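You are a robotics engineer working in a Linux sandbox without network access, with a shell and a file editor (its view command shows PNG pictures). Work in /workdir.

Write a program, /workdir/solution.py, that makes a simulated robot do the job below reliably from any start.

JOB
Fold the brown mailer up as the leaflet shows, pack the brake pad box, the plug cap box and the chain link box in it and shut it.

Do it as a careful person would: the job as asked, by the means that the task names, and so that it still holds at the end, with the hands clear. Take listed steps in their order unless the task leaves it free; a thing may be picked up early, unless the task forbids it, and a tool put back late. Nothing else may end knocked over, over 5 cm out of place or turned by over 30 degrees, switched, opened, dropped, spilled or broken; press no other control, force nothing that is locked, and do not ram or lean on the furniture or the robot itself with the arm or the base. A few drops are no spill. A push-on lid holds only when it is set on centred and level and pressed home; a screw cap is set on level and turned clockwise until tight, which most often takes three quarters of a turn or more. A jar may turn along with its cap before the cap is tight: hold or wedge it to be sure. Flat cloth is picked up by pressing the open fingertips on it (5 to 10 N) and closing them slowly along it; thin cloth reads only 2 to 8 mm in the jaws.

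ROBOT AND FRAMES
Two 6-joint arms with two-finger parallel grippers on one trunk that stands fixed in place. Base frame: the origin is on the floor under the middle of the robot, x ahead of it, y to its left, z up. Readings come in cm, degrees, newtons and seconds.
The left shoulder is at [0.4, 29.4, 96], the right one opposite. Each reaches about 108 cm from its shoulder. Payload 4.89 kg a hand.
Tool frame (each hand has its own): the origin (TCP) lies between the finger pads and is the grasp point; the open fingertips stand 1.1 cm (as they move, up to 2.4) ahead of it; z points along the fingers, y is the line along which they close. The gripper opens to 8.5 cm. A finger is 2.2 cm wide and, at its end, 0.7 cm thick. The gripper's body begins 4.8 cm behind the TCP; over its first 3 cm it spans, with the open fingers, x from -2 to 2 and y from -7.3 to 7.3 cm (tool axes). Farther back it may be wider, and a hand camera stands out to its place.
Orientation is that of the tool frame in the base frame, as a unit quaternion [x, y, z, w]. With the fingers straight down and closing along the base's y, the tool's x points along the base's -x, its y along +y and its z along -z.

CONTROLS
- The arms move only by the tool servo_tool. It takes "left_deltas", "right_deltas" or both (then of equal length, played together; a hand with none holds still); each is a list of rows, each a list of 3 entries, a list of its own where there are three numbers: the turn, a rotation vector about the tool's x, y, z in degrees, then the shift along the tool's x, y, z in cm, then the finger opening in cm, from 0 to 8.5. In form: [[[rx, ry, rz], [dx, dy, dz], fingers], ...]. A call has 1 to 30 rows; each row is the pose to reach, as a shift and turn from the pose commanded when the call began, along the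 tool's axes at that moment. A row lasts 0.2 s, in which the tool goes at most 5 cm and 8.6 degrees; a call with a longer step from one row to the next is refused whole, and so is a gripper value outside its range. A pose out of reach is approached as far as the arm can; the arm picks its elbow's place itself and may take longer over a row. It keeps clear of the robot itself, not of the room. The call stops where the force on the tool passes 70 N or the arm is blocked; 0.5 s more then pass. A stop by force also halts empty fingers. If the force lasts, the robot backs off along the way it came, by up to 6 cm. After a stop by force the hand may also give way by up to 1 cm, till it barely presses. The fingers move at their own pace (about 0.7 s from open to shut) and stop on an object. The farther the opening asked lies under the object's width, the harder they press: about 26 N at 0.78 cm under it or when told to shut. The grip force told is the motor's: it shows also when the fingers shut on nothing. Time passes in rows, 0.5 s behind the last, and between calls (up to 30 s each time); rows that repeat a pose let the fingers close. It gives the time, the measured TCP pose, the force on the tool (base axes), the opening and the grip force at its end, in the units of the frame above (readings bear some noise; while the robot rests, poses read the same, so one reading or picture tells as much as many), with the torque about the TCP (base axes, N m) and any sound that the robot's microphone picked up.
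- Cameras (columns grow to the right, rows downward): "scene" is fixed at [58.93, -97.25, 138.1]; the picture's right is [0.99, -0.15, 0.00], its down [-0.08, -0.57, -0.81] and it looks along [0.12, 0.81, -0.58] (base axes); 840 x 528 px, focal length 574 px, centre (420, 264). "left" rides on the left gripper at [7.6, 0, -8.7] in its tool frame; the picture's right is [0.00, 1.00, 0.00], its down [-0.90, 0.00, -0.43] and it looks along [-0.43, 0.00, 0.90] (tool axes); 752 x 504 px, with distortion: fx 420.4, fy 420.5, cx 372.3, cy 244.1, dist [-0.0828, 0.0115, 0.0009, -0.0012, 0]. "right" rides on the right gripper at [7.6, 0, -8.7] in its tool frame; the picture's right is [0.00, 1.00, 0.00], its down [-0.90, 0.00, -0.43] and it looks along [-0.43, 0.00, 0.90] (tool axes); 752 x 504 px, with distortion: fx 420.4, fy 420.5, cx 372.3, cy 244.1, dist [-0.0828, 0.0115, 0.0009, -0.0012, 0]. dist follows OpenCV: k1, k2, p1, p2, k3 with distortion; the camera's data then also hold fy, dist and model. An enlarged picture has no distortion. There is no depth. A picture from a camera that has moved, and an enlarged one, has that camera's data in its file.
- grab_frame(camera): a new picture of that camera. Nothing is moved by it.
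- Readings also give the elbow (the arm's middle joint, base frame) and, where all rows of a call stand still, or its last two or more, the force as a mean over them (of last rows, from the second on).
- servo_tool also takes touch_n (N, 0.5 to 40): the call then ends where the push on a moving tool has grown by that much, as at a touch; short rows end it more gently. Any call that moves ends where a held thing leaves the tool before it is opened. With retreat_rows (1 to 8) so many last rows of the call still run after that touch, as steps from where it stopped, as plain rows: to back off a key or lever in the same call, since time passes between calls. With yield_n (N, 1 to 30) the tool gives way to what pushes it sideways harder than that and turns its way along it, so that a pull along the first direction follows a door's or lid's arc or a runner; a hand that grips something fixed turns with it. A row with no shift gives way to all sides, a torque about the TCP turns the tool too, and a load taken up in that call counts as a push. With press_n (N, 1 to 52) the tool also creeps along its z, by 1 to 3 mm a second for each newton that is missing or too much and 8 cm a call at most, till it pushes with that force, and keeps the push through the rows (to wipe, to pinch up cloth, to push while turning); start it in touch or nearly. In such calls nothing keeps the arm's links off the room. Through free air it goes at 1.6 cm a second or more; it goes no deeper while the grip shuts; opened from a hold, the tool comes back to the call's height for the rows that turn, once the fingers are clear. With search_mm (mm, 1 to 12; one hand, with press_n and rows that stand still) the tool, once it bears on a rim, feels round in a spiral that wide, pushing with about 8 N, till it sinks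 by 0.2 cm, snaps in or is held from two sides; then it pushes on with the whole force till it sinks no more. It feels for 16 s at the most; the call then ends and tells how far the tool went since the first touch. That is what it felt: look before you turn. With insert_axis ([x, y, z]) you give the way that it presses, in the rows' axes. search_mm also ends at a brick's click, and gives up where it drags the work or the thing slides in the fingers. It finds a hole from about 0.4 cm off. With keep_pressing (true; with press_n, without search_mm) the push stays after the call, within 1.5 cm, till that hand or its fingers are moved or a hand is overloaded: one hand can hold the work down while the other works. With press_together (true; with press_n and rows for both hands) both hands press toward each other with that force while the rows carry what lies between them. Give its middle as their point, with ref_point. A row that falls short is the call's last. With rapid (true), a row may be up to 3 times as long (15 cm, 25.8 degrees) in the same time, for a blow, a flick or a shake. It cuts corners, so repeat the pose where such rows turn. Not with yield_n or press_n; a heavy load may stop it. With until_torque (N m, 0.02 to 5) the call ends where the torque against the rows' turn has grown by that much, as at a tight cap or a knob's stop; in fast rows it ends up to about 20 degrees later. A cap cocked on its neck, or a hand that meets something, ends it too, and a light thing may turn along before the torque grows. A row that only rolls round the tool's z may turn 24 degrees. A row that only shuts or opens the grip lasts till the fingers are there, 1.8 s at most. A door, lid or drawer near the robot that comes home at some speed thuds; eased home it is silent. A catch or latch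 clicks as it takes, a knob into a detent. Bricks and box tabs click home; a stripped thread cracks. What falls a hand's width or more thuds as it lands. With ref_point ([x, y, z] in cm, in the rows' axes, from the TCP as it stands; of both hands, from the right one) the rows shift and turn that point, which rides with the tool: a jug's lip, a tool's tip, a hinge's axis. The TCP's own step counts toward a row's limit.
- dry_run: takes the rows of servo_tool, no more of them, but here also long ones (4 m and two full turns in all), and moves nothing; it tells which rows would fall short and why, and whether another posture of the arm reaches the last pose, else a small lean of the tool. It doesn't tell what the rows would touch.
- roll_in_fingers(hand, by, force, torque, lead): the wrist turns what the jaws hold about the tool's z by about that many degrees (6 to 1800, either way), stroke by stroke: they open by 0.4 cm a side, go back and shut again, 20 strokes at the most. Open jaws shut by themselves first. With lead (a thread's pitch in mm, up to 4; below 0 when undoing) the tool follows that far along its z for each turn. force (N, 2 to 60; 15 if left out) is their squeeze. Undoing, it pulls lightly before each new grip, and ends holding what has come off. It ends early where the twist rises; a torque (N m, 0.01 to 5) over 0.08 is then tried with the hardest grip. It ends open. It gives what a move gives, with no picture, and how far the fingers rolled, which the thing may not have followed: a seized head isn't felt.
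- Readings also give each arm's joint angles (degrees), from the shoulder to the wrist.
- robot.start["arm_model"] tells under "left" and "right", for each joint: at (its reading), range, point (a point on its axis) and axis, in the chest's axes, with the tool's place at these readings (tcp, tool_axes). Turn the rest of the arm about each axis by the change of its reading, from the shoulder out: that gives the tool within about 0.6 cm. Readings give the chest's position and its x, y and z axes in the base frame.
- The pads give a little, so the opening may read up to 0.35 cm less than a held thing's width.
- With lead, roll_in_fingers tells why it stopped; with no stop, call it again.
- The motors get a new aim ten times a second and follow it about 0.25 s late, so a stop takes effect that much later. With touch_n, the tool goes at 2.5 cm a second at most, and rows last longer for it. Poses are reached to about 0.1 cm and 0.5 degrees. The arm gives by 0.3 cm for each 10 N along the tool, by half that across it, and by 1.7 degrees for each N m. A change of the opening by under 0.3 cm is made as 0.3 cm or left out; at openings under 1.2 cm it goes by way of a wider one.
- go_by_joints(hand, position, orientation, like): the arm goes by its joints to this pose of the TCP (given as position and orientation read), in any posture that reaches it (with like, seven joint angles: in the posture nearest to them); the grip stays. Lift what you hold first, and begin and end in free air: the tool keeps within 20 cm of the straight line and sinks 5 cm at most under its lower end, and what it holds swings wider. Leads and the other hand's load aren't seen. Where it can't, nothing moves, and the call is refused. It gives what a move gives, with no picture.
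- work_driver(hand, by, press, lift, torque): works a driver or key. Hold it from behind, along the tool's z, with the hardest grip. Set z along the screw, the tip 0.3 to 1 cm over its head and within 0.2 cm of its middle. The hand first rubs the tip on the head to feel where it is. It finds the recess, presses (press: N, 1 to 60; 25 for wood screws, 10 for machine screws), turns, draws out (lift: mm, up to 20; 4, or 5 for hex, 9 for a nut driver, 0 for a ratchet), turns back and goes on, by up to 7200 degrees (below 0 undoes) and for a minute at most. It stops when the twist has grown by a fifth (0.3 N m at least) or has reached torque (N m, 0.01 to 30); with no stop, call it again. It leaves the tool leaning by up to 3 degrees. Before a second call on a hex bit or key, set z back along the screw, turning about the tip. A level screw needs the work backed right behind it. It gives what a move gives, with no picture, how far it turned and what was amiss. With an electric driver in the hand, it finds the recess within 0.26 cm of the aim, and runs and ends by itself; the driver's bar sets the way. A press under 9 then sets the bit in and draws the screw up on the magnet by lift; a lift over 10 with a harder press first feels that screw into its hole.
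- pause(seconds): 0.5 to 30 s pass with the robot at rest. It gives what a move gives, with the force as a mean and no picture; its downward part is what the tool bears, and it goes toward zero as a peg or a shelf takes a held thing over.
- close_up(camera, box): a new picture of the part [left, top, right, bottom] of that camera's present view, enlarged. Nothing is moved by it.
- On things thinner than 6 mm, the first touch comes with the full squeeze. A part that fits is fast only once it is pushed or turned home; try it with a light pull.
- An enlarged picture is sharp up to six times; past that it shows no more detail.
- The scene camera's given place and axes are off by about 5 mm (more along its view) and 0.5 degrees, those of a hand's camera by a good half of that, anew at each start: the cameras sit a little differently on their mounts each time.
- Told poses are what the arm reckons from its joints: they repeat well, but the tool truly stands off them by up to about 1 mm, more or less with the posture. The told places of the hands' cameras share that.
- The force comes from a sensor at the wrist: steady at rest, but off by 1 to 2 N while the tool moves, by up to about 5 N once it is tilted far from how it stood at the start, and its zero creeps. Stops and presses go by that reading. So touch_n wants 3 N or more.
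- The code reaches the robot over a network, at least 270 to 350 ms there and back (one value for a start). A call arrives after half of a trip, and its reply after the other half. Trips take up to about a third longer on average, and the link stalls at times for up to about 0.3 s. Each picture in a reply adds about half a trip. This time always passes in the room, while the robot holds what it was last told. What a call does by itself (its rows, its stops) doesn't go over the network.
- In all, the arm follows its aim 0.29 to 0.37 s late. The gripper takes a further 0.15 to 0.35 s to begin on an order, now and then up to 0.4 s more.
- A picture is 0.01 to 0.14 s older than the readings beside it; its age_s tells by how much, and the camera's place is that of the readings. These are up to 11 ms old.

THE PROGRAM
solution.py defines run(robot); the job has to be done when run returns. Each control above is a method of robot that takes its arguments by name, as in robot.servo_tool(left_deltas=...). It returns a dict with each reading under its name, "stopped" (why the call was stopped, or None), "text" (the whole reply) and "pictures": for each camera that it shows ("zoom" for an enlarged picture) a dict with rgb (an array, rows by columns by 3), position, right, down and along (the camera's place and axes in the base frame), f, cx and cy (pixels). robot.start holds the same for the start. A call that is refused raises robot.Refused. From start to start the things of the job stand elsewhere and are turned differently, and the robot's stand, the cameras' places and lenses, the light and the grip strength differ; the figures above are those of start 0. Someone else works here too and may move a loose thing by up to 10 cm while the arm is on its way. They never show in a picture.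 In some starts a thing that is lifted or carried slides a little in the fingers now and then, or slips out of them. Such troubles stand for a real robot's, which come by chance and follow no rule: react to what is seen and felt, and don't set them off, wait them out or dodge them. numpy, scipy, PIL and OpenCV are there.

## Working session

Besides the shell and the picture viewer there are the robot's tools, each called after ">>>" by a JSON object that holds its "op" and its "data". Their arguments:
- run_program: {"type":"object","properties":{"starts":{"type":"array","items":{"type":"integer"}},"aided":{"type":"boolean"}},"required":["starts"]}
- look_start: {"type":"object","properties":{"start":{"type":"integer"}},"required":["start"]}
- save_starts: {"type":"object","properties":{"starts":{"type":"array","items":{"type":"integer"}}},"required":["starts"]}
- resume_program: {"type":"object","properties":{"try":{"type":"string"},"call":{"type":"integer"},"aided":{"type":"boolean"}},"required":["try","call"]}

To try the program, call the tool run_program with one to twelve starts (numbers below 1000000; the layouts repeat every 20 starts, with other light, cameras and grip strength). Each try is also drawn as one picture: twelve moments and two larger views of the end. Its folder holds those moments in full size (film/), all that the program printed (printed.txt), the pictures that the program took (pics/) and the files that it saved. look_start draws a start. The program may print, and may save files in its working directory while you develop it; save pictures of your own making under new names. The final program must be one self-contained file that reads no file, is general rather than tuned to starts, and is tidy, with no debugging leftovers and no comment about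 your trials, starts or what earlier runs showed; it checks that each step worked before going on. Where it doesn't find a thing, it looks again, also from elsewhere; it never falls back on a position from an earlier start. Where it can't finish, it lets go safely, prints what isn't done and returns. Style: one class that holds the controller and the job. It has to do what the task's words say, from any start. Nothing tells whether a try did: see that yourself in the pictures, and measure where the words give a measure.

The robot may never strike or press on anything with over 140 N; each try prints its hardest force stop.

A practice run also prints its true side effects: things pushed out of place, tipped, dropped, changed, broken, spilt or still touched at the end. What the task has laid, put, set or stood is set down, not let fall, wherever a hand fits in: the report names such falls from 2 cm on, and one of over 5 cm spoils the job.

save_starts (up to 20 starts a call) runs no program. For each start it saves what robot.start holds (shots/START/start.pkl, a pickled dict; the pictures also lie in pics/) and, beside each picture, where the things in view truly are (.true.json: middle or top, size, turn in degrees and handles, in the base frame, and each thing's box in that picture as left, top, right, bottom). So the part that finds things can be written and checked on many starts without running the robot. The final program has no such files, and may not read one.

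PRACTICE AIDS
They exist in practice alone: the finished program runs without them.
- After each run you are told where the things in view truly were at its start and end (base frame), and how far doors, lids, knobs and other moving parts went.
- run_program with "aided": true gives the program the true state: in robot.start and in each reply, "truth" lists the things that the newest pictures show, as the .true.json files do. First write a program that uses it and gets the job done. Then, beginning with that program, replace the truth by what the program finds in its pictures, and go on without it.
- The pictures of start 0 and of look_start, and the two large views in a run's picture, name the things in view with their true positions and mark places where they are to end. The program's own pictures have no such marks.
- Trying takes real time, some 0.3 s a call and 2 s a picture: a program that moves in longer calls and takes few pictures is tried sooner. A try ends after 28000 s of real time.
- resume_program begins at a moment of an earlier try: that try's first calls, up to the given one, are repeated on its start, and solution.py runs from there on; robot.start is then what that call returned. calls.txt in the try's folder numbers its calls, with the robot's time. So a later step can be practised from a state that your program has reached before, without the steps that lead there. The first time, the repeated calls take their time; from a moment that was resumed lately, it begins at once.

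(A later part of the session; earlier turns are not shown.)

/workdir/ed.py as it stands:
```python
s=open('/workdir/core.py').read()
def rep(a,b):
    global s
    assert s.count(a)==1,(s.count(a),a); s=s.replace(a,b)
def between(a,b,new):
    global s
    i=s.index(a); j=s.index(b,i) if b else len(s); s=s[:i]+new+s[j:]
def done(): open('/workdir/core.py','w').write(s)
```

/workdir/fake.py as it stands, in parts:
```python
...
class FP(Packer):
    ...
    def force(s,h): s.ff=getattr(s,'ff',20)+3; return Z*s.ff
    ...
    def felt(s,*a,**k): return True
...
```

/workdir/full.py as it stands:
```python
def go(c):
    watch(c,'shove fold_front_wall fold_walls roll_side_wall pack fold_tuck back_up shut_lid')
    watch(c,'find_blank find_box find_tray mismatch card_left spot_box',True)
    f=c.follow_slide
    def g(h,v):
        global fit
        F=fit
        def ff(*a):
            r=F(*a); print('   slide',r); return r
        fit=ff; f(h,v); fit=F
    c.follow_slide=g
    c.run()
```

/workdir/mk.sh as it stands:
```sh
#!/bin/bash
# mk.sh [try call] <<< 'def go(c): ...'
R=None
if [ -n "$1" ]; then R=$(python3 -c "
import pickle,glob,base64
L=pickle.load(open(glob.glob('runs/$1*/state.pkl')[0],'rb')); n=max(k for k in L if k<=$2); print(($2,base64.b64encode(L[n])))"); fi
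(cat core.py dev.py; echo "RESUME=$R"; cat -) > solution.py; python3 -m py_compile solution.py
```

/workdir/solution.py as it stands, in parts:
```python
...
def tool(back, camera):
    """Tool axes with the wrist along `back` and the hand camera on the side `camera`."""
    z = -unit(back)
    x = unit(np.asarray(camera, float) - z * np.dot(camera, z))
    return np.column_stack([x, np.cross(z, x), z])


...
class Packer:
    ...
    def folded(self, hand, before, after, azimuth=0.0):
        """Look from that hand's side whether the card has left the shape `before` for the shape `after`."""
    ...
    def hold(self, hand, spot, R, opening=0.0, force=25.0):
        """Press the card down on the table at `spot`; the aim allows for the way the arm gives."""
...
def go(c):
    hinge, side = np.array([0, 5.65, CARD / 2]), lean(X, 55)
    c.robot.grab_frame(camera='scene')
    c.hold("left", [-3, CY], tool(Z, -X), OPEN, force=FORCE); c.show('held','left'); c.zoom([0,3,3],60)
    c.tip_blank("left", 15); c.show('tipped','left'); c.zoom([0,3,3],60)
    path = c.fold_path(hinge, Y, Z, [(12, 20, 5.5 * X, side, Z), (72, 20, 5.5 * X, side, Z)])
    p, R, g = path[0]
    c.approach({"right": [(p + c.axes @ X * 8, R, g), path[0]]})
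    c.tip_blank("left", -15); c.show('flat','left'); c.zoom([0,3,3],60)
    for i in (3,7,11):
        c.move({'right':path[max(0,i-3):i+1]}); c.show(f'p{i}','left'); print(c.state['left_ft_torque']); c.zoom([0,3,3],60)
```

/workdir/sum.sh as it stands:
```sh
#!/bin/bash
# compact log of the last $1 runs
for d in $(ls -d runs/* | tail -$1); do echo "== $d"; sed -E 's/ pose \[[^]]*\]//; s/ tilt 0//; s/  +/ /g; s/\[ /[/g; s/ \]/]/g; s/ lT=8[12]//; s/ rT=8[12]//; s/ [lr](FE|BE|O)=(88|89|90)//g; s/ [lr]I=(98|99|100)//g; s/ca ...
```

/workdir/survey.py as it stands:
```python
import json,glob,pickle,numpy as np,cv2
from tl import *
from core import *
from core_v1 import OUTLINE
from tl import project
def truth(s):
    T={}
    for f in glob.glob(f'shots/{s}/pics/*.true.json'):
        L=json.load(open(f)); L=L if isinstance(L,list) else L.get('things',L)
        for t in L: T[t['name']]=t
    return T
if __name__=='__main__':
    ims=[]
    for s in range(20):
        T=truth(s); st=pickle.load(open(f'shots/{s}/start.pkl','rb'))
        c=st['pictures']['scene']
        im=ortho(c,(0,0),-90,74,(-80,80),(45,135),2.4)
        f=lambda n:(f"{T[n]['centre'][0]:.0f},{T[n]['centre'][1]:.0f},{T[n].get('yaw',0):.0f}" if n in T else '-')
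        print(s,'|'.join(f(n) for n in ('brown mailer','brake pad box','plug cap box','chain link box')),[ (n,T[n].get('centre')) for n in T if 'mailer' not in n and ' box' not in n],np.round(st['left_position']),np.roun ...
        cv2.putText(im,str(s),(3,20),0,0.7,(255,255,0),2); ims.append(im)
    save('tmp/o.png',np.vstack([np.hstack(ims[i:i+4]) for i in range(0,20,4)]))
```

```bash
cd /workdir && sed -n 520,968p core.py
```

```text
        if not self.holds(hand, self.in_hand[hand][1]):
            del self.in_hand[hand]
        return hand in self.in_hand

    def follow_slide(self, hand, view):
        """Allow for how far the held box has slid along the jaws."""
        name, span, undo, offset, R = self.in_hand[hand]
        (p, now), along = self.pose(hand), unit(R[:, 0] * [1, 1, 0])

        def shape(slide, drop, pitch):
            points = cuboid(BOXES[name])[0] @ undo @ turn(R[:, 1], pitch).T + along * slide - Z * drop
            return [(points - offset) @ R @ now.T + p]

        (slide, _, _), cover = fit([view], [self.box_evidence(name, view)], shape, [(0, 0, 0)], (0.8, 0.4, 8))
        if cover > 0.5 and abs(slide) > 0.4:
            self.in_hand[hand] = name, span, undo, offset - along * slide, R

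    def set_down(self, hand, depth):
        """Lower the held box till it rests, at most that far, and let go."""
        self.shift(hand, -Z * depth, speed=1.5, touch_n=4)
        span = self.in_hand.pop(hand)[1]
        p, R = self.aim[hand]
        self.move({hand: [(p, R, span + 0.7)] * 5 + [(p + Z * 2, R, None)]}, speed=4)
        self.shift(hand, Z * 9)

    def clear_way(self):
        """Move aside each box that lies where the blank or the hands will pass."""
        poses = [(*self.origin[:2], self.yaw), *self.rolling_route(), (self.edge + 2, 0, -90)]
        room = clearance(footprint([p for pose in poses for p in placed(mailer(), *pose)]) | (abs(PLAN[..., 1]) < 21))
        moved = False
        for name in sorted(BOXES, key=lambda name: -abs(self.boxes[name][1])):
            covered = {n: footprint(placed(cuboid(BOXES[n]), *self.boxes[n])) for n in BOXES}
            own, hand = covered.pop(name), self.nearer_hand(name)
            stretch = np.linalg.norm(PLAN - SHOULDER[hand][:2], axis=-1)
            if room[own > 0].min() > 3 and stretch[own > 0].mean() < REACH:
                continue
            free = self.mat | (clearance(own) < 3) & self.table
            margin = np.min([room - 3.5, clearance(1 - free) - 1, clearance(sum(covered.values())) - 3], axis=0)
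            margin -= np.hypot(*BOXES[name][:2]) / 2
            merit = np.minimum(margin, 1.5) - 0.03 * np.linalg.norm(PLAN - self.boxes[name][:2], axis=-1)
            best = np.where(stretch < REACH - 3, merit, -99).argmax()
            if margin.flat[best] < -1.5:
                raise RuntimeError(f"there is no room to set the {name} aside")
            spot = np.array([*PLAN.reshape(-1, 2)[best], self.table_z])
            hand = self.pick(name)
            if self.carry(hand, [spot + Z * 2.8, spot + Z * 0.8], 0):
                self.set_down(hand, 1.3)
                self.boxes[name] = np.array([*spot[:2], 0])
            self.rest(hand)
            moved = True
        return moved

    def pack(self, name):
        def berth(height, ahead=0.0):
            return self.origin + self.axes @ [x, y - ahead, height]

        x, y, floor = BERTHS[name]
        for _ in range(5):
            hand = self.pick(name)
            gate = self.origin + self.axes @ [SIDE[hand] * 20, -1, 0]
            detour = np.array([gate[0], self.boxes[name][1], self.table_z])
            if self.carry(hand, [detour + Z * 2.8, gate + Z * 2.8, gate + Z * 8.8, berth(8.8, 1)], self.yaw + 90):
                view = self.look(hand)
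                self.follow_slide(hand, view)
                self.track_tray([view])
                if self.carry(hand, [berth(8.8), berth(floor + 1.9)], self.yaw + 90, speed=8):
                    self.set_down(hand, 2.4)
            self.move({hand: [self.at([x / 2, -1, 12], tool(lean(-Y, 6), -Y), 8.5)]})
            spot = self.spot_box(name, [self.look(hand)], floor)
            self.shift(hand, self.axes @ X * SIDE[hand] * 24)
            self.rest(hand)
            if spot is not None and all(abs(self.axes.T @ ([*spot, 0] - self.origin))[:2] < [8.5, 5.6]):
                return
            self.boxes[name] = self.search(name, partial(self.find_box, name))
            self.rest(*HANDS)
        raise RuntimeError(f"the {name} could not be packed")

    # ---- moving the flat blank
    def shove(self, corners, route, push=Y):
        """Set a fingertip into an inside corner of the flat blank on each side, and take it along the route.

        The fingers' square sides face along `push`. Tells whether the corners were where they were expected."""
        middle = turn(Z, route[len(route) // 2][2])
        cameras = {h: push * np.sign(middle @ push @ (SHOULDER[h] - self.origin)) for h in HANDS}

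        def cage(h, gap, height=None):
            corner = corners[h]
            home = (self.axes.T @ (SHOULDER[h] - self.origin) - corner) * [1, 1, 0]
            inward = np.where(home * corner < 0, home, 0) - corner * 0.01
            R = tool(lean(inward, np.clip((np.linalg.norm(home) - REACH + 3) * 2.6, 0, 30)), cameras[h])
            size = np.abs(R) @ [1.1, 0.6, 0]
            tip = corner + np.sign(corner) * (gap + size)
            if height is None:  # pressed on the table, but clear of its edge
                height = np.interp((self.origin + self.axes @ tip)[0] - self.edge, (-2.6, -1.6, 1.2, 2), (-0.4, 0.06, 0.06, -0.2))
            return self.at(tip + Z * (height + size[2]), R)

        self.approach({h: [cage(h, 1.4, 1.5)] for h in HANDS}, height=10)
        if self.mismatch([self.look(h) for h in HANDS], mailer()) > 0.1:
            return False
        self.move({h: [cage(h, 1.4), cage(h, 0.1)] for h in HANDS}, speed=2)
        engaged = all(self.pose(h)[0][2] - self.aim[h][0][2] < 0.38 for h in HANDS)
        if engaged:
            paths = {h: [] for h in HANDS}
            for pose in route:
                self.place(*pose)
                for h in HANDS:
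                    paths[h].append(cage(h, 0.1))
            self.move(paths, speed=3.5)
        self.move({h: [cage(h, 0.5, 0.2), cage(h, 0.5, 2)] for h in HANDS}, speed=4)
        return engaged

    def rolling_route(self):
        """Poses that turn the lid away from the robot while little of the blank overhangs the edge."""
        def reach(yaw):
            return -np.vstack(placed(mailer(), 0, 0, yaw))[:, 0].min()

        change = wrap(-90 - self.yaw)
        first = self.edge + reach(self.yaw) - self.origin[0]
        rise = np.clip(first, 2.0, 7.5) - first
        y = (self.origin + self.axes @ PIVOT)[1]
        route = []
        for step in range(1, int(max(abs(change) / 2 + abs(y) / 0.8, abs(rise) / 0.6)) + 2):
            yaw = self.yaw + np.sign(change) * np.clip((step - abs(y) / 0.8) * 2, 0, abs(change))
            middle, overhang = np.sign(y) * max(abs(y) - 0.8 * step, 0), first + np.clip(rise, -0.6 * step, 0.6 * step)
            route.append((self.edge + reach(yaw) - overhang, middle - (turn(Z, yaw) @ PIVOT)[1], yaw))
        return route

    def turn_blank(self):
        """Take the blank along its route as far as one hold goes; tells whether that was all the way."""
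        def lasts(corner):
            """For how much of the route the hands stay uncrossed and within reach, and whether they push the side flaps."""
            count = 0
            for x, y, yaw in route:
                offset = (turn(Z, yaw) @ corner)[:2]
                stretch = max(np.linalg.norm([x, y] - SIDE[h] * offset - SHOULDER[h][:2]) for h in HANDS)
                if offset[1] < 2 or stretch > REACH + 10.5:
                    break
                count += 1
            return count, corner[0] * corner[1] * wrap(-90 - self.yaw) < 0

        route = self.rolling_route()
        corner = max((CORNER * [i, j, 0] for i in (-1, 1) for j in (-1, 1)), key=lasts)
        count, by_flaps = lasts(corner)
        if not count:
            raise RuntimeError("the blank is out of reach")
        return self.shove({"left": corner, "right": -corner}, route[:count], Y if by_flaps else X) and count == len(route)

    def line_up(self):
        """Turn the blank and draw it forward till its front wall hangs over the table's edge."""
        for _ in range(10):
            self.survey()
            if (not self.clear_way() and self.turn_blank()
                    and self.shove({"left": CORNER * [-1, 1, 0], "right": CORNER}, [(self.edge + 2, self.origin[1], -90)])
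                    and self.agrees(self.search("mailer", self.find_blank))):
                return
        raise RuntimeError("the blank could not be brought to the table's edge")

    # ---- folding
    def fold_path(self, hinge, flat, rise, keys, step=6.0):
        """Fingertip poses that push a flap round its crease.

        keys: rows of (angle, radius, offset, back, camera), blended in between."""
        angles = [k[0] for k in keys]
        path = []
        for a in np.linspace(angles[0], angles[-1], int(abs(angles[-1] - angles[0]) / step) + 2):
            radius, offset, back, camera = (
                np.array([np.interp(a, angles, v) for v in np.array([k[i] for k in keys], float).reshape(len(keys), -1).T])
                for i in (1, 2, 3, 4))
            R = tool(back, camera)
            along, normal = flat * cos(a) + rise * sin(a), rise * cos(a) - flat * sin(a)
            tip = hinge + offset + along * radius - normal * (CARD / 2 + tip_extent(R, normal))
            path.append(self.at(tip, R))
        return path

    def tip_blank(self, hand, degrees):
        """Rock the held blank over the table's edge."""
        p, R = self.aim[hand]
        pivot = np.array([self.edge, p[1], self.table_z])
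        swings = [turn(-Y, degrees * k) for k in np.linspace(0, 1, 7)[1:]]
        self.move({hand: [(pivot + S @ (p - pivot), S @ R, None) for S in swings]})

    def raise_back_wall(self):
        """Two fingers astride the table's edge tip the lid up for the other hand; tells whether their hold lasted."""
        hinge, side = np.array([0, 5.65, CARD / 2]), lean(X, 55)
        self.hold("left", [-3, -2], tool(Z, -X), 5.0, force=22)
        self.tip_blank("left", 15)
        path = self.fold_path(hinge, Y, Z, [(12, 20, 5.5 * X, side, Z), (80, 20, 5.5 * X, side, Z)])
        p, R, g = path[0]
        self.approach({"right": [(p + self.axes @ X * 8, R, g), path[0]]})
        self.tip_blank("left", -15)
        self.move({"right": path + path[:3:-1]})
        held = self.force("left")[2] > 10
        self.release("left")
        return held

    def crease_back_wall(self):
        hinge, side, upright = np.array([0, 5.65, CARD / 2]), lean(X, 55), lean(X + Y, 18)
        self.hold("left", [-19.5, 1.8], tool(lean(-X, 12), -X), 5.0, force=30)
        path = self.fold_path(hinge, Y, Z, [(35, 20, 5.5 * X, side, Z), (108, 20, 5.5 * X, side, Z),
                                            (120, 13, 4 * X, lean(X + 0.7 * Y, 40), -X),
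                                            (132, 5.3, 0 * X, upright, -X), (155, 5.3, 0 * X, upright, -X)], step=4)
        self.move({"right": path})
        self.insist("right")
        self.move({"right": path[:9:-1]})
        self.shift("right", self.axes @ X * 18)
        self.release("left")

    def fold_back_wall(self):
        self.line_up()
        self.rest(*HANDS)
        if not self.raise_back_wall():
            return False
        self.crease_back_wall()
        return self.folded("right", mailer(), mailer(back=85))

    def fold_front_wall(self):
        hinge, low, upright = np.array([5, -5.65, CARD / 2]), lean(-Y, 45), lean(X * 0.7 - Y, 25)
        path = self.fold_path(hinge, -Y, Z, [(-15, 5.3, 0 * X, low, -Y), (70, 5.3, 0 * X, low, -Y),
                                             (120, 5.3, 0 * X, upright, -Y), (154, 5.3, 0 * X, upright, -Y)])
        p, R, g = path[0]
        self.rest("right")
        self.approach({"right": [(p + self.axes @ [6, -3.4, 0], R, g), (p - self.axes @ Y * 3.4, R, g)]}, height=15)
        self.move({"right": path}, speed=8)
        self.insist("right")
        self.move({"right": path[:13:-1]}, speed=10)
        self.shift("right", self.axes @ [5, -5, 8])
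        return self.folded("right", mailer(back=85, front=20), mailer(back=85, front=80))

    def fold_ear(self, hand, end):
        """end: -1 for the ear of the front wall, 1 for that of the back wall."""
        out = X * SIDE[hand]
        hinge = out * 8.99 + Y * end * 5.65 + Z * 1.1
        first, last = lean(out, 52), lean(out - 0.2 * Y, 52)
        path = self.fold_path(hinge, out, -Y * end, [(-65, 5.0, 0 * X, first, -Y), (0, 4.0, 0 * X, first, -Y),
                                                     (90, 3.8, 0 * X, last, -Y), (174, 4.2, 0 * X, last, -Y)], step=9)
        p, R, g = path[0]
        self.approach({hand: [(p + self.axes @ out * 7 + Z * 1.5, R, g), path[0]]}, height=12)
        self.move({hand: path}, speed=6)
        self.move({hand: path[:14:-1]}, speed=8)
        self.shift(hand, self.axes @ (out * 8 + Z * 2))
        unfolded = mailer(**{**WALLS, "front_ear" if end < 0 else "back_ear": -20})[hand == "left"::2]
        return self.folded(hand, unfolded, mailer(**WALLS), azimuth=-35 * end)

    def right_wall(self, hand, end):
        """Nudge the front or back wall upright; its crease holds it there."""
        out = X * SIDE[hand]
        hinge, back = out * 7 + Y * end * 5.65 + Z * CARD / 2, lean(out + 0.15 * end * Y, 55)
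        path = self.fold_path(hinge, Y * end, Z, [(50, 4.0, 0 * X, back, -Y), (92, 3.8, 0 * X, back, -Y)])
        p, R, g = path[0]
        self.approach({hand: [(p + self.axes @ out * 11, R, g), path[0]]}, height=8)
        self.move({hand: path + path[::-1]}, speed=6)
        self.shift(hand, self.axes @ out * 11)

    def raise_side_wall(self, hand):
        out = X * SIDE[hand]
        hinge, low = out * 9.33 + Z * CARD / 2, lean(-Y, 45)
        path = self.fold_path(hinge, out, Z, [(-17, 11, -3.6 * Y, low, -Y), (15, 11, -3.6 * Y, low, -Y),
                                              (55, 11, -3 * Y, lean(out - Y, 45), -Y), (88, 11.2, -0.8 * Y, lean(out, 5), -Y)])
        p, R, g = path[0]
        self.approach({hand: [(p - self.axes @ Y * 6, R, g)]}, height=12)
        self.move({hand: path}, speed=10)

    def curl(self, hinge, flat, rise, R, radius, gap, depth, start=0.0):
        """One finger pushes a flap over square; then the jaws slide on, the other finger backing the panel."""
        nose = 1.1 * abs(R[:, 0] @ flat)
        path = []
        for a in np.linspace(start, 84, 13):
            clear = CARD / 2 + max(0, 0.6 * cos(a) - 0.7 * sin(a)) + nose * sin(a)
            corner = flat * (radius * cos(a) + clear * sin(a)) + rise * (radius * sin(a) - clear * cos(a))
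            path.append(self.at(hinge + corner - rise * (0.65 + gap / 2), R, gap))
        return path + [self.at(hinge - flat * d + rise * (gap / 2 - behind), R, gap)
                       for behind, d in ((0.57, 0.7), (0.22, 1.7), (0.22, depth))]

    def squeeze(self, hand, seat, rise, thickness, last):
        """Shut the jaws by steps while the backing finger stays at `seat`."""
        R = self.axes.T @ self.aim[hand][1]
        steps = [*np.arange(self.grip[hand] - 0.5, thickness, -0.45)]
        path = [self.at(seat + rise * g / 2, R, g) for g in steps for _ in range(2)]
        p, R, _ = self.at(seat + rise * thickness / 2, R, thickness)
        self.move({hand: path + [(p, R, last)] * 8})

    def roll_side_wall(self, hand):
        out = X * SIDE[hand]
        hinge = out * 9.33 - 0.8 * Y + 6.66 * Z
        path = self.curl(hinge, Z, -out, tool(Z, -Y), 4.5, 4.5, 4.85)
        self.move({hand: path[:1] * 4 + path}, speed=5)
        clicks = self.clicks
        for attempt in range(3):
            if attempt:
                self.move({hand: [(*self.aim[hand], 2.4)] * 5})
            self.squeeze(hand, hinge + out * 0.18 - Z * 4.85, -out, 1.0, 0.6)
            self.shift(hand, -Z * 0.9, speed=1.5)
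            self.move({hand: [(*self.aim[hand], 0)] * 4})
            if self.clicks >= clicks + 2:
                break
        if self.clicks == clicks:
            raise RuntimeError(f"the tabs of the {hand} side wall did not click home")

    def move_box_in(self):
        self.move({h: [(self.pose(h)[0] + Z * 0.1, self.aim[h][1], None)] for h in HANDS}, speed=2)
        self.move({h: [(self.aim[h][0] + X * 6, self.aim[h][1], None)] for h in HANDS}, speed=5)
        self.place(self.origin[0] + 6, self.origin[1], self.yaw)
        self.let_go(*HANDS)

    def let_go(self, *hands, opening=2.2):
        self.move({h: [(*self.aim[h], opening)] * 4 + [(self.aim[h][0] - self.aim[h][1][:, 2] * 8, self.aim[h][1], None)]
                   for h in hands}, speed=10)

    def pinch_side_wall(self, hand):
        spot, R = X * SIDE[hand] * 9 - Y * 2.5, tool(Z, -Y)
        self.approach({hand: [self.at(spot + Z * 9, R, 3.0), self.at(spot + Z * 3, R, 3.0)]}, height=20)
        self.move({hand: [self.at(spot + Z * 3, R, 1.0)[:2] + (0,)] * 8})
        if not self.holds(hand, 1.0):
            raise RuntimeError("the side wall is not between the fingers")

    def fold_wing(self, hand):
        out = X * SIDE[hand]
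        hinge = out * 8.19 + Y * 5.8 + Z * 12.2
        path = self.curl(hinge, out, -Y, tool(lean(out, 60), Z), 4.0, 3.6, 3.0, start=-12)
        p, R, g = path[0]
        self.approach({hand: [(p + self.axes @ out * 7, R, g), path[0]]}, height=16)
        self.move({hand: path}, speed=5)
        self.squeeze(hand, hinge - out * 3.0 + Y * 0.18, -Y, 0.5, 0)
        if self.state[hand + "_opening"] > 0.55:  # lid and wing lie between the jaws
            return True
        self.leave_wing(hand)
        return False

    def leave_wing(self, hand):
        """Let the wing spring back while one finger still backs the lid."""
        out = X * SIDE[hand]
        R, seat = self.axes.T @ self.aim[hand][1], out * 5.19 + Y * 6.2 + Z * 12.2
        path = [self.at(seat - Y * g / 2, R, g) for g in np.arange(1.3, 7.4, 0.6) for _ in range(2)]
        p, R, g = path[-1]
        self.move({hand: path + [path[-1]] * 3 + [(p + self.axes @ out * 5, R, g)]}, speed=4)
        self.shift(hand, self.axes @ out * 6)

    def fold_tuck(self, hand):
        hinge = X * SIDE[hand] * 0.8 + Y * 5.8 + Z * 17.63
        path = self.curl(hinge, Z, -Y, tool(Z, X * SIDE[hand]), 4.3, 3.9, 1.65, start=-12)
        p, R, g = path[0]
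        self.approach({hand: [(p + self.axes @ X * SIDE[hand] * 14, R, g), path[0]]}, height=20)
        free = self.force(hand)
        self.move({hand: path}, speed=5)
        if np.linalg.norm(self.force(hand) - free) > 2:
            return True
        self.move({hand: path[::-1] + [(p + self.axes @ X * SIDE[hand] * 14, R, g)]}, speed=5)
        return False

    def back_up(self, hand):
        """Set a fingertip behind the back wall, so that the box cannot slide away from the push on the tuck."""
        out = X * SIDE[hand]
        R = tool(lean(out + 0.45 * Y, 52), -Y)
        tip = out * 2.5 + Y * (5.8 + tip_extent(R, -Y)) + Z * 2.8
        self.move({hand: [self.at(tip + out * 14 + Y * 3 + Z * 6, R), self.at(tip + out * 9 + Y * 2.5, R),
                          self.at(tip + Y * 2, R)]})
        self.move({hand: [self.at(tip, R)]}, speed=2)

    def lid_pose(self, hand, angle, setback, tilt, gap):
        """The rear fingertip on the lid, `setback` behind the tuck's crease, with the lid shut by `angle`."""
        along, normal = lean(-Y, angle), lean(-Y, angle - 90)
        touch = X * SIDE[hand] * 0.8 + Y * 5.7 + Z * 6.66 + along * (10.97 - setback) + normal * CARD / 2
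        return self.at(touch + lean(-Y, tilt + 90) * gap / 2, tool(lean(-Y, tilt), X * SIDE[hand]), gap)

    def shut_lid(self, hand):
        """One finger swings the lid down, the other keeps the tuck bent till it is inside the front wall."""
        path = []
        for angle in np.linspace(4, 68, 17):
            slant = angle * 36 / 68
            path.append(self.lid_pose(hand, angle, 3.9 * cos(slant - 64) / sin(64) - 0.23, angle - slant, 3.9))
        path += [self.lid_pose(hand, *key) for key in ((72, 3.4, 20, 3.9), (77, 3.2, 8, 4.4), (82, 3, 0, 4.9), (91.5, 2.8, 0, 4.9))]
        self.move({hand: path}, speed=4)
        self.shift(hand, Z * 5, speed=6)

    # ---- the job
    def ensure(self, what, step, *arguments):
        """Repeat a step till it tells that it has worked."""
        if not any(step(*arguments) for _ in range(3)):
            raise RuntimeError(f"the {what} did not fold")

    def fold_walls(self):
        self.ensure("back wall", self.fold_back_wall)
        self.hold("left", [-6.5, 2], tool(lean(-Y, 8), -Y), 8.5, force=30)
        self.ensure("front wall", self.fold_front_wall)
        for end in (-1, 1):
            self.ensure("ear", self.fold_ear, "right", end)
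        self.release("left")
        self.rest("left")
        self.hold("right", [8.5, -0.4], tool(Z, -Y), 7.0, force=30)
        for end in (-1, 1):
            self.ensure("ear", self.fold_ear, "left", end)
        for end in (1, -1):
            self.right_wall("left", end)

    def lock_side_walls(self):
        self.raise_side_wall("left")
        self.roll_side_wall("left")
        self.release("right")
        self.shift("right", Z * 8)
        self.raise_side_wall("right")
        self.roll_side_wall("right")
        self.move_box_in()
        self.rest(*HANDS)

    def shut(self):
        self.track_tray()
        self.rest(*HANDS)
        self.pinch_side_wall("right")
        self.ensure("wing", self.fold_wing, "left")
        self.let_go("right")
        self.shift("right", self.axes @ X * 12)
        self.ensure("wing", self.fold_wing, "right")
        self.leave_wing("right")
        self.ensure("tuck flap", self.fold_tuck, "right")
        self.leave_wing("left")
        self.back_up("left")
        self.shut_lid("right")
        self.shift("left", self.axes @ [-12, 3, 3])
        self.rest("left")
        if not self.folded("right", mailer(**{**SHUT, "lid": 60}), mailer(**SHUT)):
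            raise RuntimeError("the lid did not stay shut")
        self.rest("right")

    def back_off(self):
        """Set down what is held and take the hands clear."""
        for hand in list(self.in_hand):
            self.set_down(hand, 10)
        self.release(*HANDS)
        self.move({h: [(*self.aim[h], max(self.grip[h], 2.2))] * 5 for h in HANDS})
        self.move({h: [(p - R[:, 2] * 6, R, None)] for h, (p, R) in self.aim.items()}, speed=6)
        self.rest(*HANDS)

    def run(self):
        steps = {"fold the walls and their ears": self.fold_walls, "lock the side walls": self.lock_side_walls,
                 **{f"pack the {name}": partial(self.pack, name) for name in BOXES}, "shut the mailer": self.shut}
        troubles = (RuntimeError, self.robot.Refused)
        try:
            for name in list(steps):
                steps[name]()
                del steps[name]
            print("The mailer is folded, packed and shut.")
        except troubles as trouble:
            print(f"Stopped: {trouble}. Not done: {', '.join(steps)}.")
            with suppress(*troubles):
                self.back_off()


def run(robot):
    Packer(robot).run()
```

```bash
cd /workdir && cat fake.py; ls runs | tail -15
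```

```text
"""kinematic stand-in: reach, joint limits, hand distance"""
import sys,pickle,inspect
from survey import truth
from core import *
import warnings; warnings.simplefilter('ignore')
def rot(a,t):
    K=np.array([[0,-a[2],a[1]],[a[2],0,-a[0]],[-a[1],a[0],0]]); return np.eye(3)+np.sin(t)*K+(1-np.cos(t))*K@K
class Arm:
    def __init__(s,m):
        I=[0,1,3,4,5,6]; s.at=np.radians(np.array(m['at'])[I]); s.rng=np.radians(np.array(m['range'])[I]); s.P=np.array(m['point'])[I]+[0,0,96]; s.A=np.array([unit(m['axis'][i]) for i in I])
        s.tcp=np.array(m['tcp'])+[0,0,96]; s.R0=Rotation.from_matrix(np.array(m['tool_axes']).T).as_matrix(); s.q=s.at.copy()
    def fk(s,q):
        R=np.eye(3);t=np.zeros(3);P=[];A=[]
        for p,a,d in zip(s.P,s.A,q-s.at):
            P.append(R@p+t);A.append(R@a);S=rot(a,d);t=t+R@(p-S@p);R=R@S
        return R@s.tcp+t,R@s.R0,np.array(P),np.array(A)
    def ik(s,p,R):
        for i in range(40):
            c,C,P,A=s.fk(s.q); D=R@C.T; w=0.5*np.array([D[2,1]-D[1,2],D[0,2]-D[2,0],D[1,0]-D[0,1]]); e=np.r_[p-c,w*20]
            if np.abs(e).max()<0.01: break
            J=np.vstack([np.cross(A,c-P).T,A.T*20]); dq=J.T@np.linalg.solve(J@J.T+0.5*np.eye(6),e)
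            s.q=np.clip(s.q+dq*min(1,0.2/np.abs(dq).max()),s.rng[:,0],s.rng[:,1])
        s.pts=np.vstack([np.linspace(a,b,5) for a,b in ((P[2],P[3]),(P[3],P[4]),(P[4],P[5]),(P[5],c-C[:,2]*6))])
        return np.linalg.norm(e)
class Fake:
    Refused=KeyError
    def __init__(s,st):
        s.start=st; s.st=dict(st,text='',stopped=None); s.arms={h:Arm(st['arm_model'][h]) for h in HANDS}; s.log={}; s.n=0; s.t=0
        for h,a in s.arms.items(): a.ik(a.tcp,a.R0)
    def servo_tool(s,**k):
        s.n+=1; fr=[f.function for f in inspect.stack()[1:8]]; name=next(f for f in fr if f not in('call','move','approach','shift','rest','insist'))
        base={h:(np.array(s.st[h+'_position']),Rotation.from_quat(s.st[h+'_orientation']).as_matrix()) for h in HANDS}
        n=len(k.get('left_deltas') or k['right_deltas']); s.t+=n*0.2+1
        for i in range(n):
            for h in HANDS:
                if h+'_deltas' not in k: continue
                r,d,g=k[h+'_deltas'][i]; p=base[h][0]+base[h][1]@d; R=base[h][1]@Rotation.from_rotvec(r,degrees=True).as_matrix()
                a=s.arms[h]; e=a.ik(p,R); q=np.degrees(a.q)
                L=s.log.setdefault(name,[0,180,0,90,999]); L[0]=max(L[0],e); L[1]=min(L[1],q[2]); L[2]=max(L[2],abs(q[5])); L[3]=min(L[3],abs(q[4]),180-abs(q[4]))
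                s.st[h+'_position']=p; s.st[h+'_orientation']=Rotation.from_matrix(R).as_quat(); s.st[h+'_opening']=max(g,0.8)
            L[4]=min(L[4],np.linalg.norm(s.arms['left'].pts[:,None]-s.arms['right'].pts[None],axis=-1).min())
        return dict(s.st)
class FP(Packer):
    def look(s,h): return None
    def holds(s,h,w): return True
    def feel_table(s): pass
    def find_box(s,n,v): return s.boxes[n]
    def spot_box(s,n,v,floor): return s.origin[:2]
    def mismatch(s,*a,**k): return 0
    def follow_slide(s,*a): pass
    def look(s,h): return dict(card=np.zeros((9,9)))
    def outline(s,v,p): return np.eye(9)>0
    def force(s,h): s.ff=getattr(s,'ff',20)+3; return Z*s.ff
    def ensure(s,w,f,*a): f(*a)
    def shift(s,*a,**k): s.clicks+=2; return super().shift(*a,**k)
    def find_blank(s,v): return np.array([*s.origin[:2],s.yaw,74])
    def find_tray(s,v,**k): return np.array([*s.origin[:2],s.yaw])
    def survey(s): s.overview()
    def felt(s,*a,**k): return True
def setup(n,blank=None,edge=None):
    st=pickle.load(open(f'shots/{n}/start.pkl','rb')); T=truth(n); c=FP(Fake(st))
    class R: start=st; grab_frame=staticmethod(lambda camera:st)
    v=Packer(R); views=[v.look(h) for h in HANDS]; c.edge=edge or v.find_edge(views)
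    t=T['brown mailer']; c.place(*(blank or (*t['centre'][:2],t['yaw'])))
    c.boxes={b:np.array([*T[b]['centre'][:2],T[b]['yaw']]) for b in BOXES}
    c.table=((PLAN[...,0]>c.edge)&(PLAN[...,1]>-55)&(PLAN[...,1]<50)).astype(np.uint8); c.mat=c.table&~footprint(placed(mailer(),*c.origin[:2],c.yaw))&(PLAN[...,0]<103)
    return c
def report(c,all=False):
    return ' '.join(f"[{k} e{L[0]:.1f} el{L[1]:.0f} r{L[2]:.0f} s{L[3]:.0f} d{L[4]:.0f}]" for k,L in c.robot.log.items() if all or L[0]>0.15 or L[1]<18 or L[2]>165 or L[3]<18 or L[4]<14)
if __name__=='__main__':
    for n in eval(sys.argv[1]):
        c=setup(n); b0={k:v.copy() for k,v in c.boxes.items()}
        try:
            c.line_up(); parked=[(k[:4],v[:2].tolist()) for k,v in c.boxes.items() if abs(v-b0[k]).max()>0]
            if len(sys.argv)>2: c.fold_walls(); c.lock_side_walls()
            else: c.place(c.edge+8,0,-90)
            for b in BOXES: c.pack(b)
            if len(sys.argv)>2: c.shut()
        except RuntimeError as e: print('ERR',e)
        print(n,parked,c.robot.n,round(c.robot.t),report(c,len(sys.argv)>3))
029_start9
032_start9
033_start11
033_start18
033_start19
033_start4
034_start4
035_start102
035_start104
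035_start105
035_start107
035_start110
035_start118
036_start105
037_start105
```

```bash
cd /workdir && python3 - <<'E'
from ed import *
rep('self.hold("left", [-3, -2], tool(Z, -X), 5.0, force=22)','self.hold("left", [-3, -1], tool(Z, -X), 8.5, force=20)')
rep('[(12, 20, 5.5 * X, side, Z), (80, 20, 5.5 * X, side, Z)]','[(12, 20, 5.5 * X, side, Z), (72, 20, 5.5 * X, side, Z)]')
rep('held = self.force("left")[2] > 10','held = self.force("left")[2] > 8')
done()
E
sed -i 's/mismatch card_left spot_box/mismatch folded spot_box/' full.py; sed -i 's/s\/card_left\/cl\//s\/folded\/fo\//' sum.sh
cat runs/037_start105/log.txt | head -30; tail -20 solution.py
python3 - <<'E'
s=open('/workdir/fake.py').read()
s=s.replace("    def felt(s,*a,**k): return True\n","    def folded(s,*a,**k): super().folded(*a,**k); return True\n")
open('/workdir/fake.py','w').write(s)
E
python3 fake.py "[4,5,2]" full
```

```text
held #56 | l tip[-2.96 -1.1   0.28] e[0.16 0.05 0.88] F[ 2.3 -0.5 16.2] g8.57
  [zoom] #58  pose [ 59.8   0.  -90. ] tilt 0 off [0.   0.05] 0.0
tipped #59 | l tip[-2.95 -1.21  0.42] e[ 0.17 -0.18  0.78] F[-0.9 -4.2 17.5] g8.57
  [zoom] #60  pose [ 59.7   0.  -90. ] tilt 15 off [ 0.   -0.05] 0.0
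flat #62 | l tip[-2.97 -1.08  0.27] e[0.14 0.07 0.87] F[ 2.1 -1.7 15.7] g8.57
  [zoom] #63 B=10 Lid=7 pose [ 59.8   0.  -90. ] tilt 1 off [0.   0.05] 0.0
p3 #64 | l tip[-2.98 -1.05  0.28] e[0.13 0.1  0.88] F[ 1.5 -0.1 15.4] g8.57
[0.03, -0.24, 0.11]
  [zoom] #65 B=22 Lid=11 pose [ 59.8    0.   -89.69] tilt 1 off [0.   0.05] 0.3
p7 #66 | l tip[-3.01 -1.02  0.24] e[0.1  0.13 0.84] F[ 0.6  0.7 14.9] g8.57
[0.08, -0.17, 0.14]
  [zoom] #67 B=44 Lid=11 Tuck=2 pose [ 59.9    0.1  -89.39] tilt 1 off [-0.1   0.15] 0.6
p11 #68 | l tip[-3.03 -1.02  0.24] e[0.09 0.13 0.84] F[-0.1  0.9 14.9] g8.59
[0.0, -0.13, 0.11]
  [zoom] #69 B=66 Lid=9 Tuck=2 pose [ 59.9    0.1  -89.39] tilt 1 off [-0.1   0.15] 0.6
        setattr(c,n,mk(getattr(c,n),n))
def run(robot):
    c=Dev(Counted(robot,RESUME[0] if RESUME else 0))
    if RESUME: c.__dict__.update(pickle.loads(zlib.decompress(base64.b64decode(RESUME[1])))); snap(c)
    try: go(c)
    except Exception: print(traceback.format_exc()[-600:]); builtins.print(OUT[-1][-150:])
    pickle.dump(LOG,open('state.pkl','wb')); open('log.txt','w').write('\n'.join(OUT)+'\n'); open('trace.txt','w').write('\n'.join(TRACE)+'\n')
RESUME=(53, b'eJzt3c9v22QYB/CEpCk/Cpo0QFygRXAoEqqEQNqQqs1QoaFlVFXFaUKqHMfNazV1IscGioa0SwuVfNvLYYgDXDhzRUJbOQP/Qy/cOPTGjeEfWdmGfzzv69d+3Oz5Htoor9/n/byvnSipa/lm+5vXPm1E+ZIv+y3d2uXhg/bQ3Ha5/6Lt7Y73VraMkWOu7HpD19IdR9/j/sKWYxoje+I6nuHyW9yfi7bk/rzdjze5xbuNfb7W7PGv+CZf7ja7rX3O5v25vrs3NsMuT2xf5Idfx60tv7nK19fXr94LEv3oNlzeO1x7KcZd0+LfH2i/Xl5+4d7N6xoPmlmHPRWOwp45HaPbOuDs/OHah/H2J3cbmTm5nNN+NxznIJifYw2YyxNG3I/Ge9R5hOP0/PbEtN1wH7IWe4UtsjeDpwaONY6fuqK9Gndgi6cPPX/e1XtDc+sLztp+Z2LoQ90JdhA7v/ZkPItNjR8EcL9t9gcmZ2+HLa+HXY+vTVs6o2B9LDtjfeLtP9L++D3M8epp5cDtt/XPzUlS50eW6afV5OW4v3z329OXMRqutad/xq/+GBxl/tO7uhsc3sOR50wXLXEG54Kj9Z3/jlb2fNKxuvC9/8md438uXPr7t+/i/b6YXG0z2HbjzzfuHP3y8qVzq7ejbT2/FVAS1uB694eDCOC99eDL5UbSy+X9by9mLwCFQqFQKBQKhSKZJjaAAk/RnVXuzm4263w0NcNEDyT7Cz4/K2mipO6+IsBq0IV8ZxIofThkDCPlSwZmdwEA/9erRGD4Zi6gLAZMKQirVgEwrSC8Gi5QuoYqYGrBwrMsEyhapERgnq/2QCW+tHdqdZULl5EurggoSVRRFgqUIiooCvfJIFXUQwUqmiY2UASpFqh0stjAUnzSwIRWFGBqvboAs/vVACiygmo+ugkCRXz5n/glfGqB6eWEXVBgRuWUb6IVA1WVqgOwHF8FwAK4aoAFhcqAamY5W0DB99WShHIrmP7XmnoAU5tqAkxvUumb9pQA5jcpAzZqD8w9O5ZhAAHlbMm1YELQ4qrwyX1Azxu8emAjvQ+kavnAjC6AykV8Eisosji1BypIQR/sG0n5wEbq9tIVwW6xWoBBUIGAQeA+6J4vBCyygCUAIWOoB8LPMoHGQATChlDvg55mAo4BB8KF0kDJYsJA0Hkm6ABl+CAnmsAjIAFL8JVx8oWASoGFCz3uwOKFFAGjiy/nootNUy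90NOgiRgqFQqFQKBQKhUKhVB+hb77KUncfHIjkmx0glm9mgGi+WQHi+cr5P24C1sg3E0BU3ywAcX0zAET2nX0gto+ABMT2nXkgNo+ABMTmEZCA2DwCEhCbR0ACYvMISEBsHgEJiC8kIAGxQ8CygejCXCA2EQCs//liVCIQWPt/S8EjwoFIRBEgilAIiEEUBFZPFAZWTUx3xBcx9kbhHSvDW6U+23P0HXNprPeXgicz7oAZ3fjyxoY22A7znvZQwYXx0BssGfo4p0jUt7Oh3Q7z7pWjh4o8ZzDdspeGlr2TUybq/vPHWmT6a1rmpD+9E+W8ZW8x3e4H8/M7xtAydia82/BW/gXwX8v3')
CY,OPEN,FORCE=-1.0,8.5,20
def go(c):
    hinge, side = np.array([0, 5.65, CARD / 2]), lean(X, 55)
    c.robot.grab_frame(camera='scene')
    c.hold("left", [-3, CY], tool(Z, -X), OPEN, force=FORCE); c.show('held','left'); c.zoom([0,3,3],60)
    c.tip_blank("left", 15); c.show('tipped','left'); c.zoom([0,3,3],60)
    path = c.fold_path(hinge, Y, Z, [(12, 20, 5.5 * X, side, Z), (72, 20, 5.5 * X, side, Z)])
    p, R, g = path[0]
    c.approach({"right": [(p + c.axes @ X * 8, R, g), path[0]]})
    c.tip_blank("left", -15); c.show('flat','left'); c.zoom([0,3,3],60)
    for i in (3,7,11):
        c.move({'right':path[max(0,i-3):i+1]}); c.show(f'p{i}','left'); print(c.state['left_ft_torque']); c.zoom([0,3,3],60)Traceback (most recent call last):
  File "/workdir/fake.py", line 75, in <module>
    if len(sys.argv)>2: c.fold_walls(); c.lock_side_walls()
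                        ~~~~~~~~~~~~^^
  File "/workdir/core.py", line 901, in fold_walls
    self.ensure("back wall", self.fold_back_wall)
    ~~~~~~~~~~~^^^^^^^^^^^^^^^^^^^^^^^^^^^^^^^^^^
  File "/workdir/fake.py", line 54, in ensure
    def ensure(s,w,f,*a): f(*a)
                          ~^^^^
  File "/workdir/core.py", line 733, in fold_back_wall
    return self.folded("right", mailer(), mailer(back=85))
           ~~~~~~~~~~~^^^^^^^^^^^^^^^^^^^^^^^^^^^^^^^^^^^^
  File "/workdir/fake.py", line 59, in folded
    def folded(s,*a,**k): super().folded(*a,**k); return True
                          ~~~~~~~~~~~~~~^^^^^^^^
  File "/workdir/core.py", line 388, in folded
    return (view["card"] & vacated).sum() <= 0.35 * vacated.sum()
            ~~~~~~~~~~~~~^~~~~~~~~
TypeError: ufunc 'bitwise_and' not supported for the input types, and the inputs could not be safely coerced to any supported types according to the casting rule ''safe''
```

```bash
cd /workdir && sed -i 's/return dict(card=np.zeros((9,9)))/return dict(card=np.zeros((9,9),bool))/' fake.py && python3 fake.py "[4,5,2]" full; ./mk.sh < full.py; nproc
```

```text
4 [('chai', [65.0, -33.0])] 175 573 
5 [('brak', [66.0, 35.0]), ('plug', [64.0, -46.0])] 183 583 
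2 [('brak', [85.0, 31.0]), ('plug', [70.0, -42.0])] 182 576 
2
```

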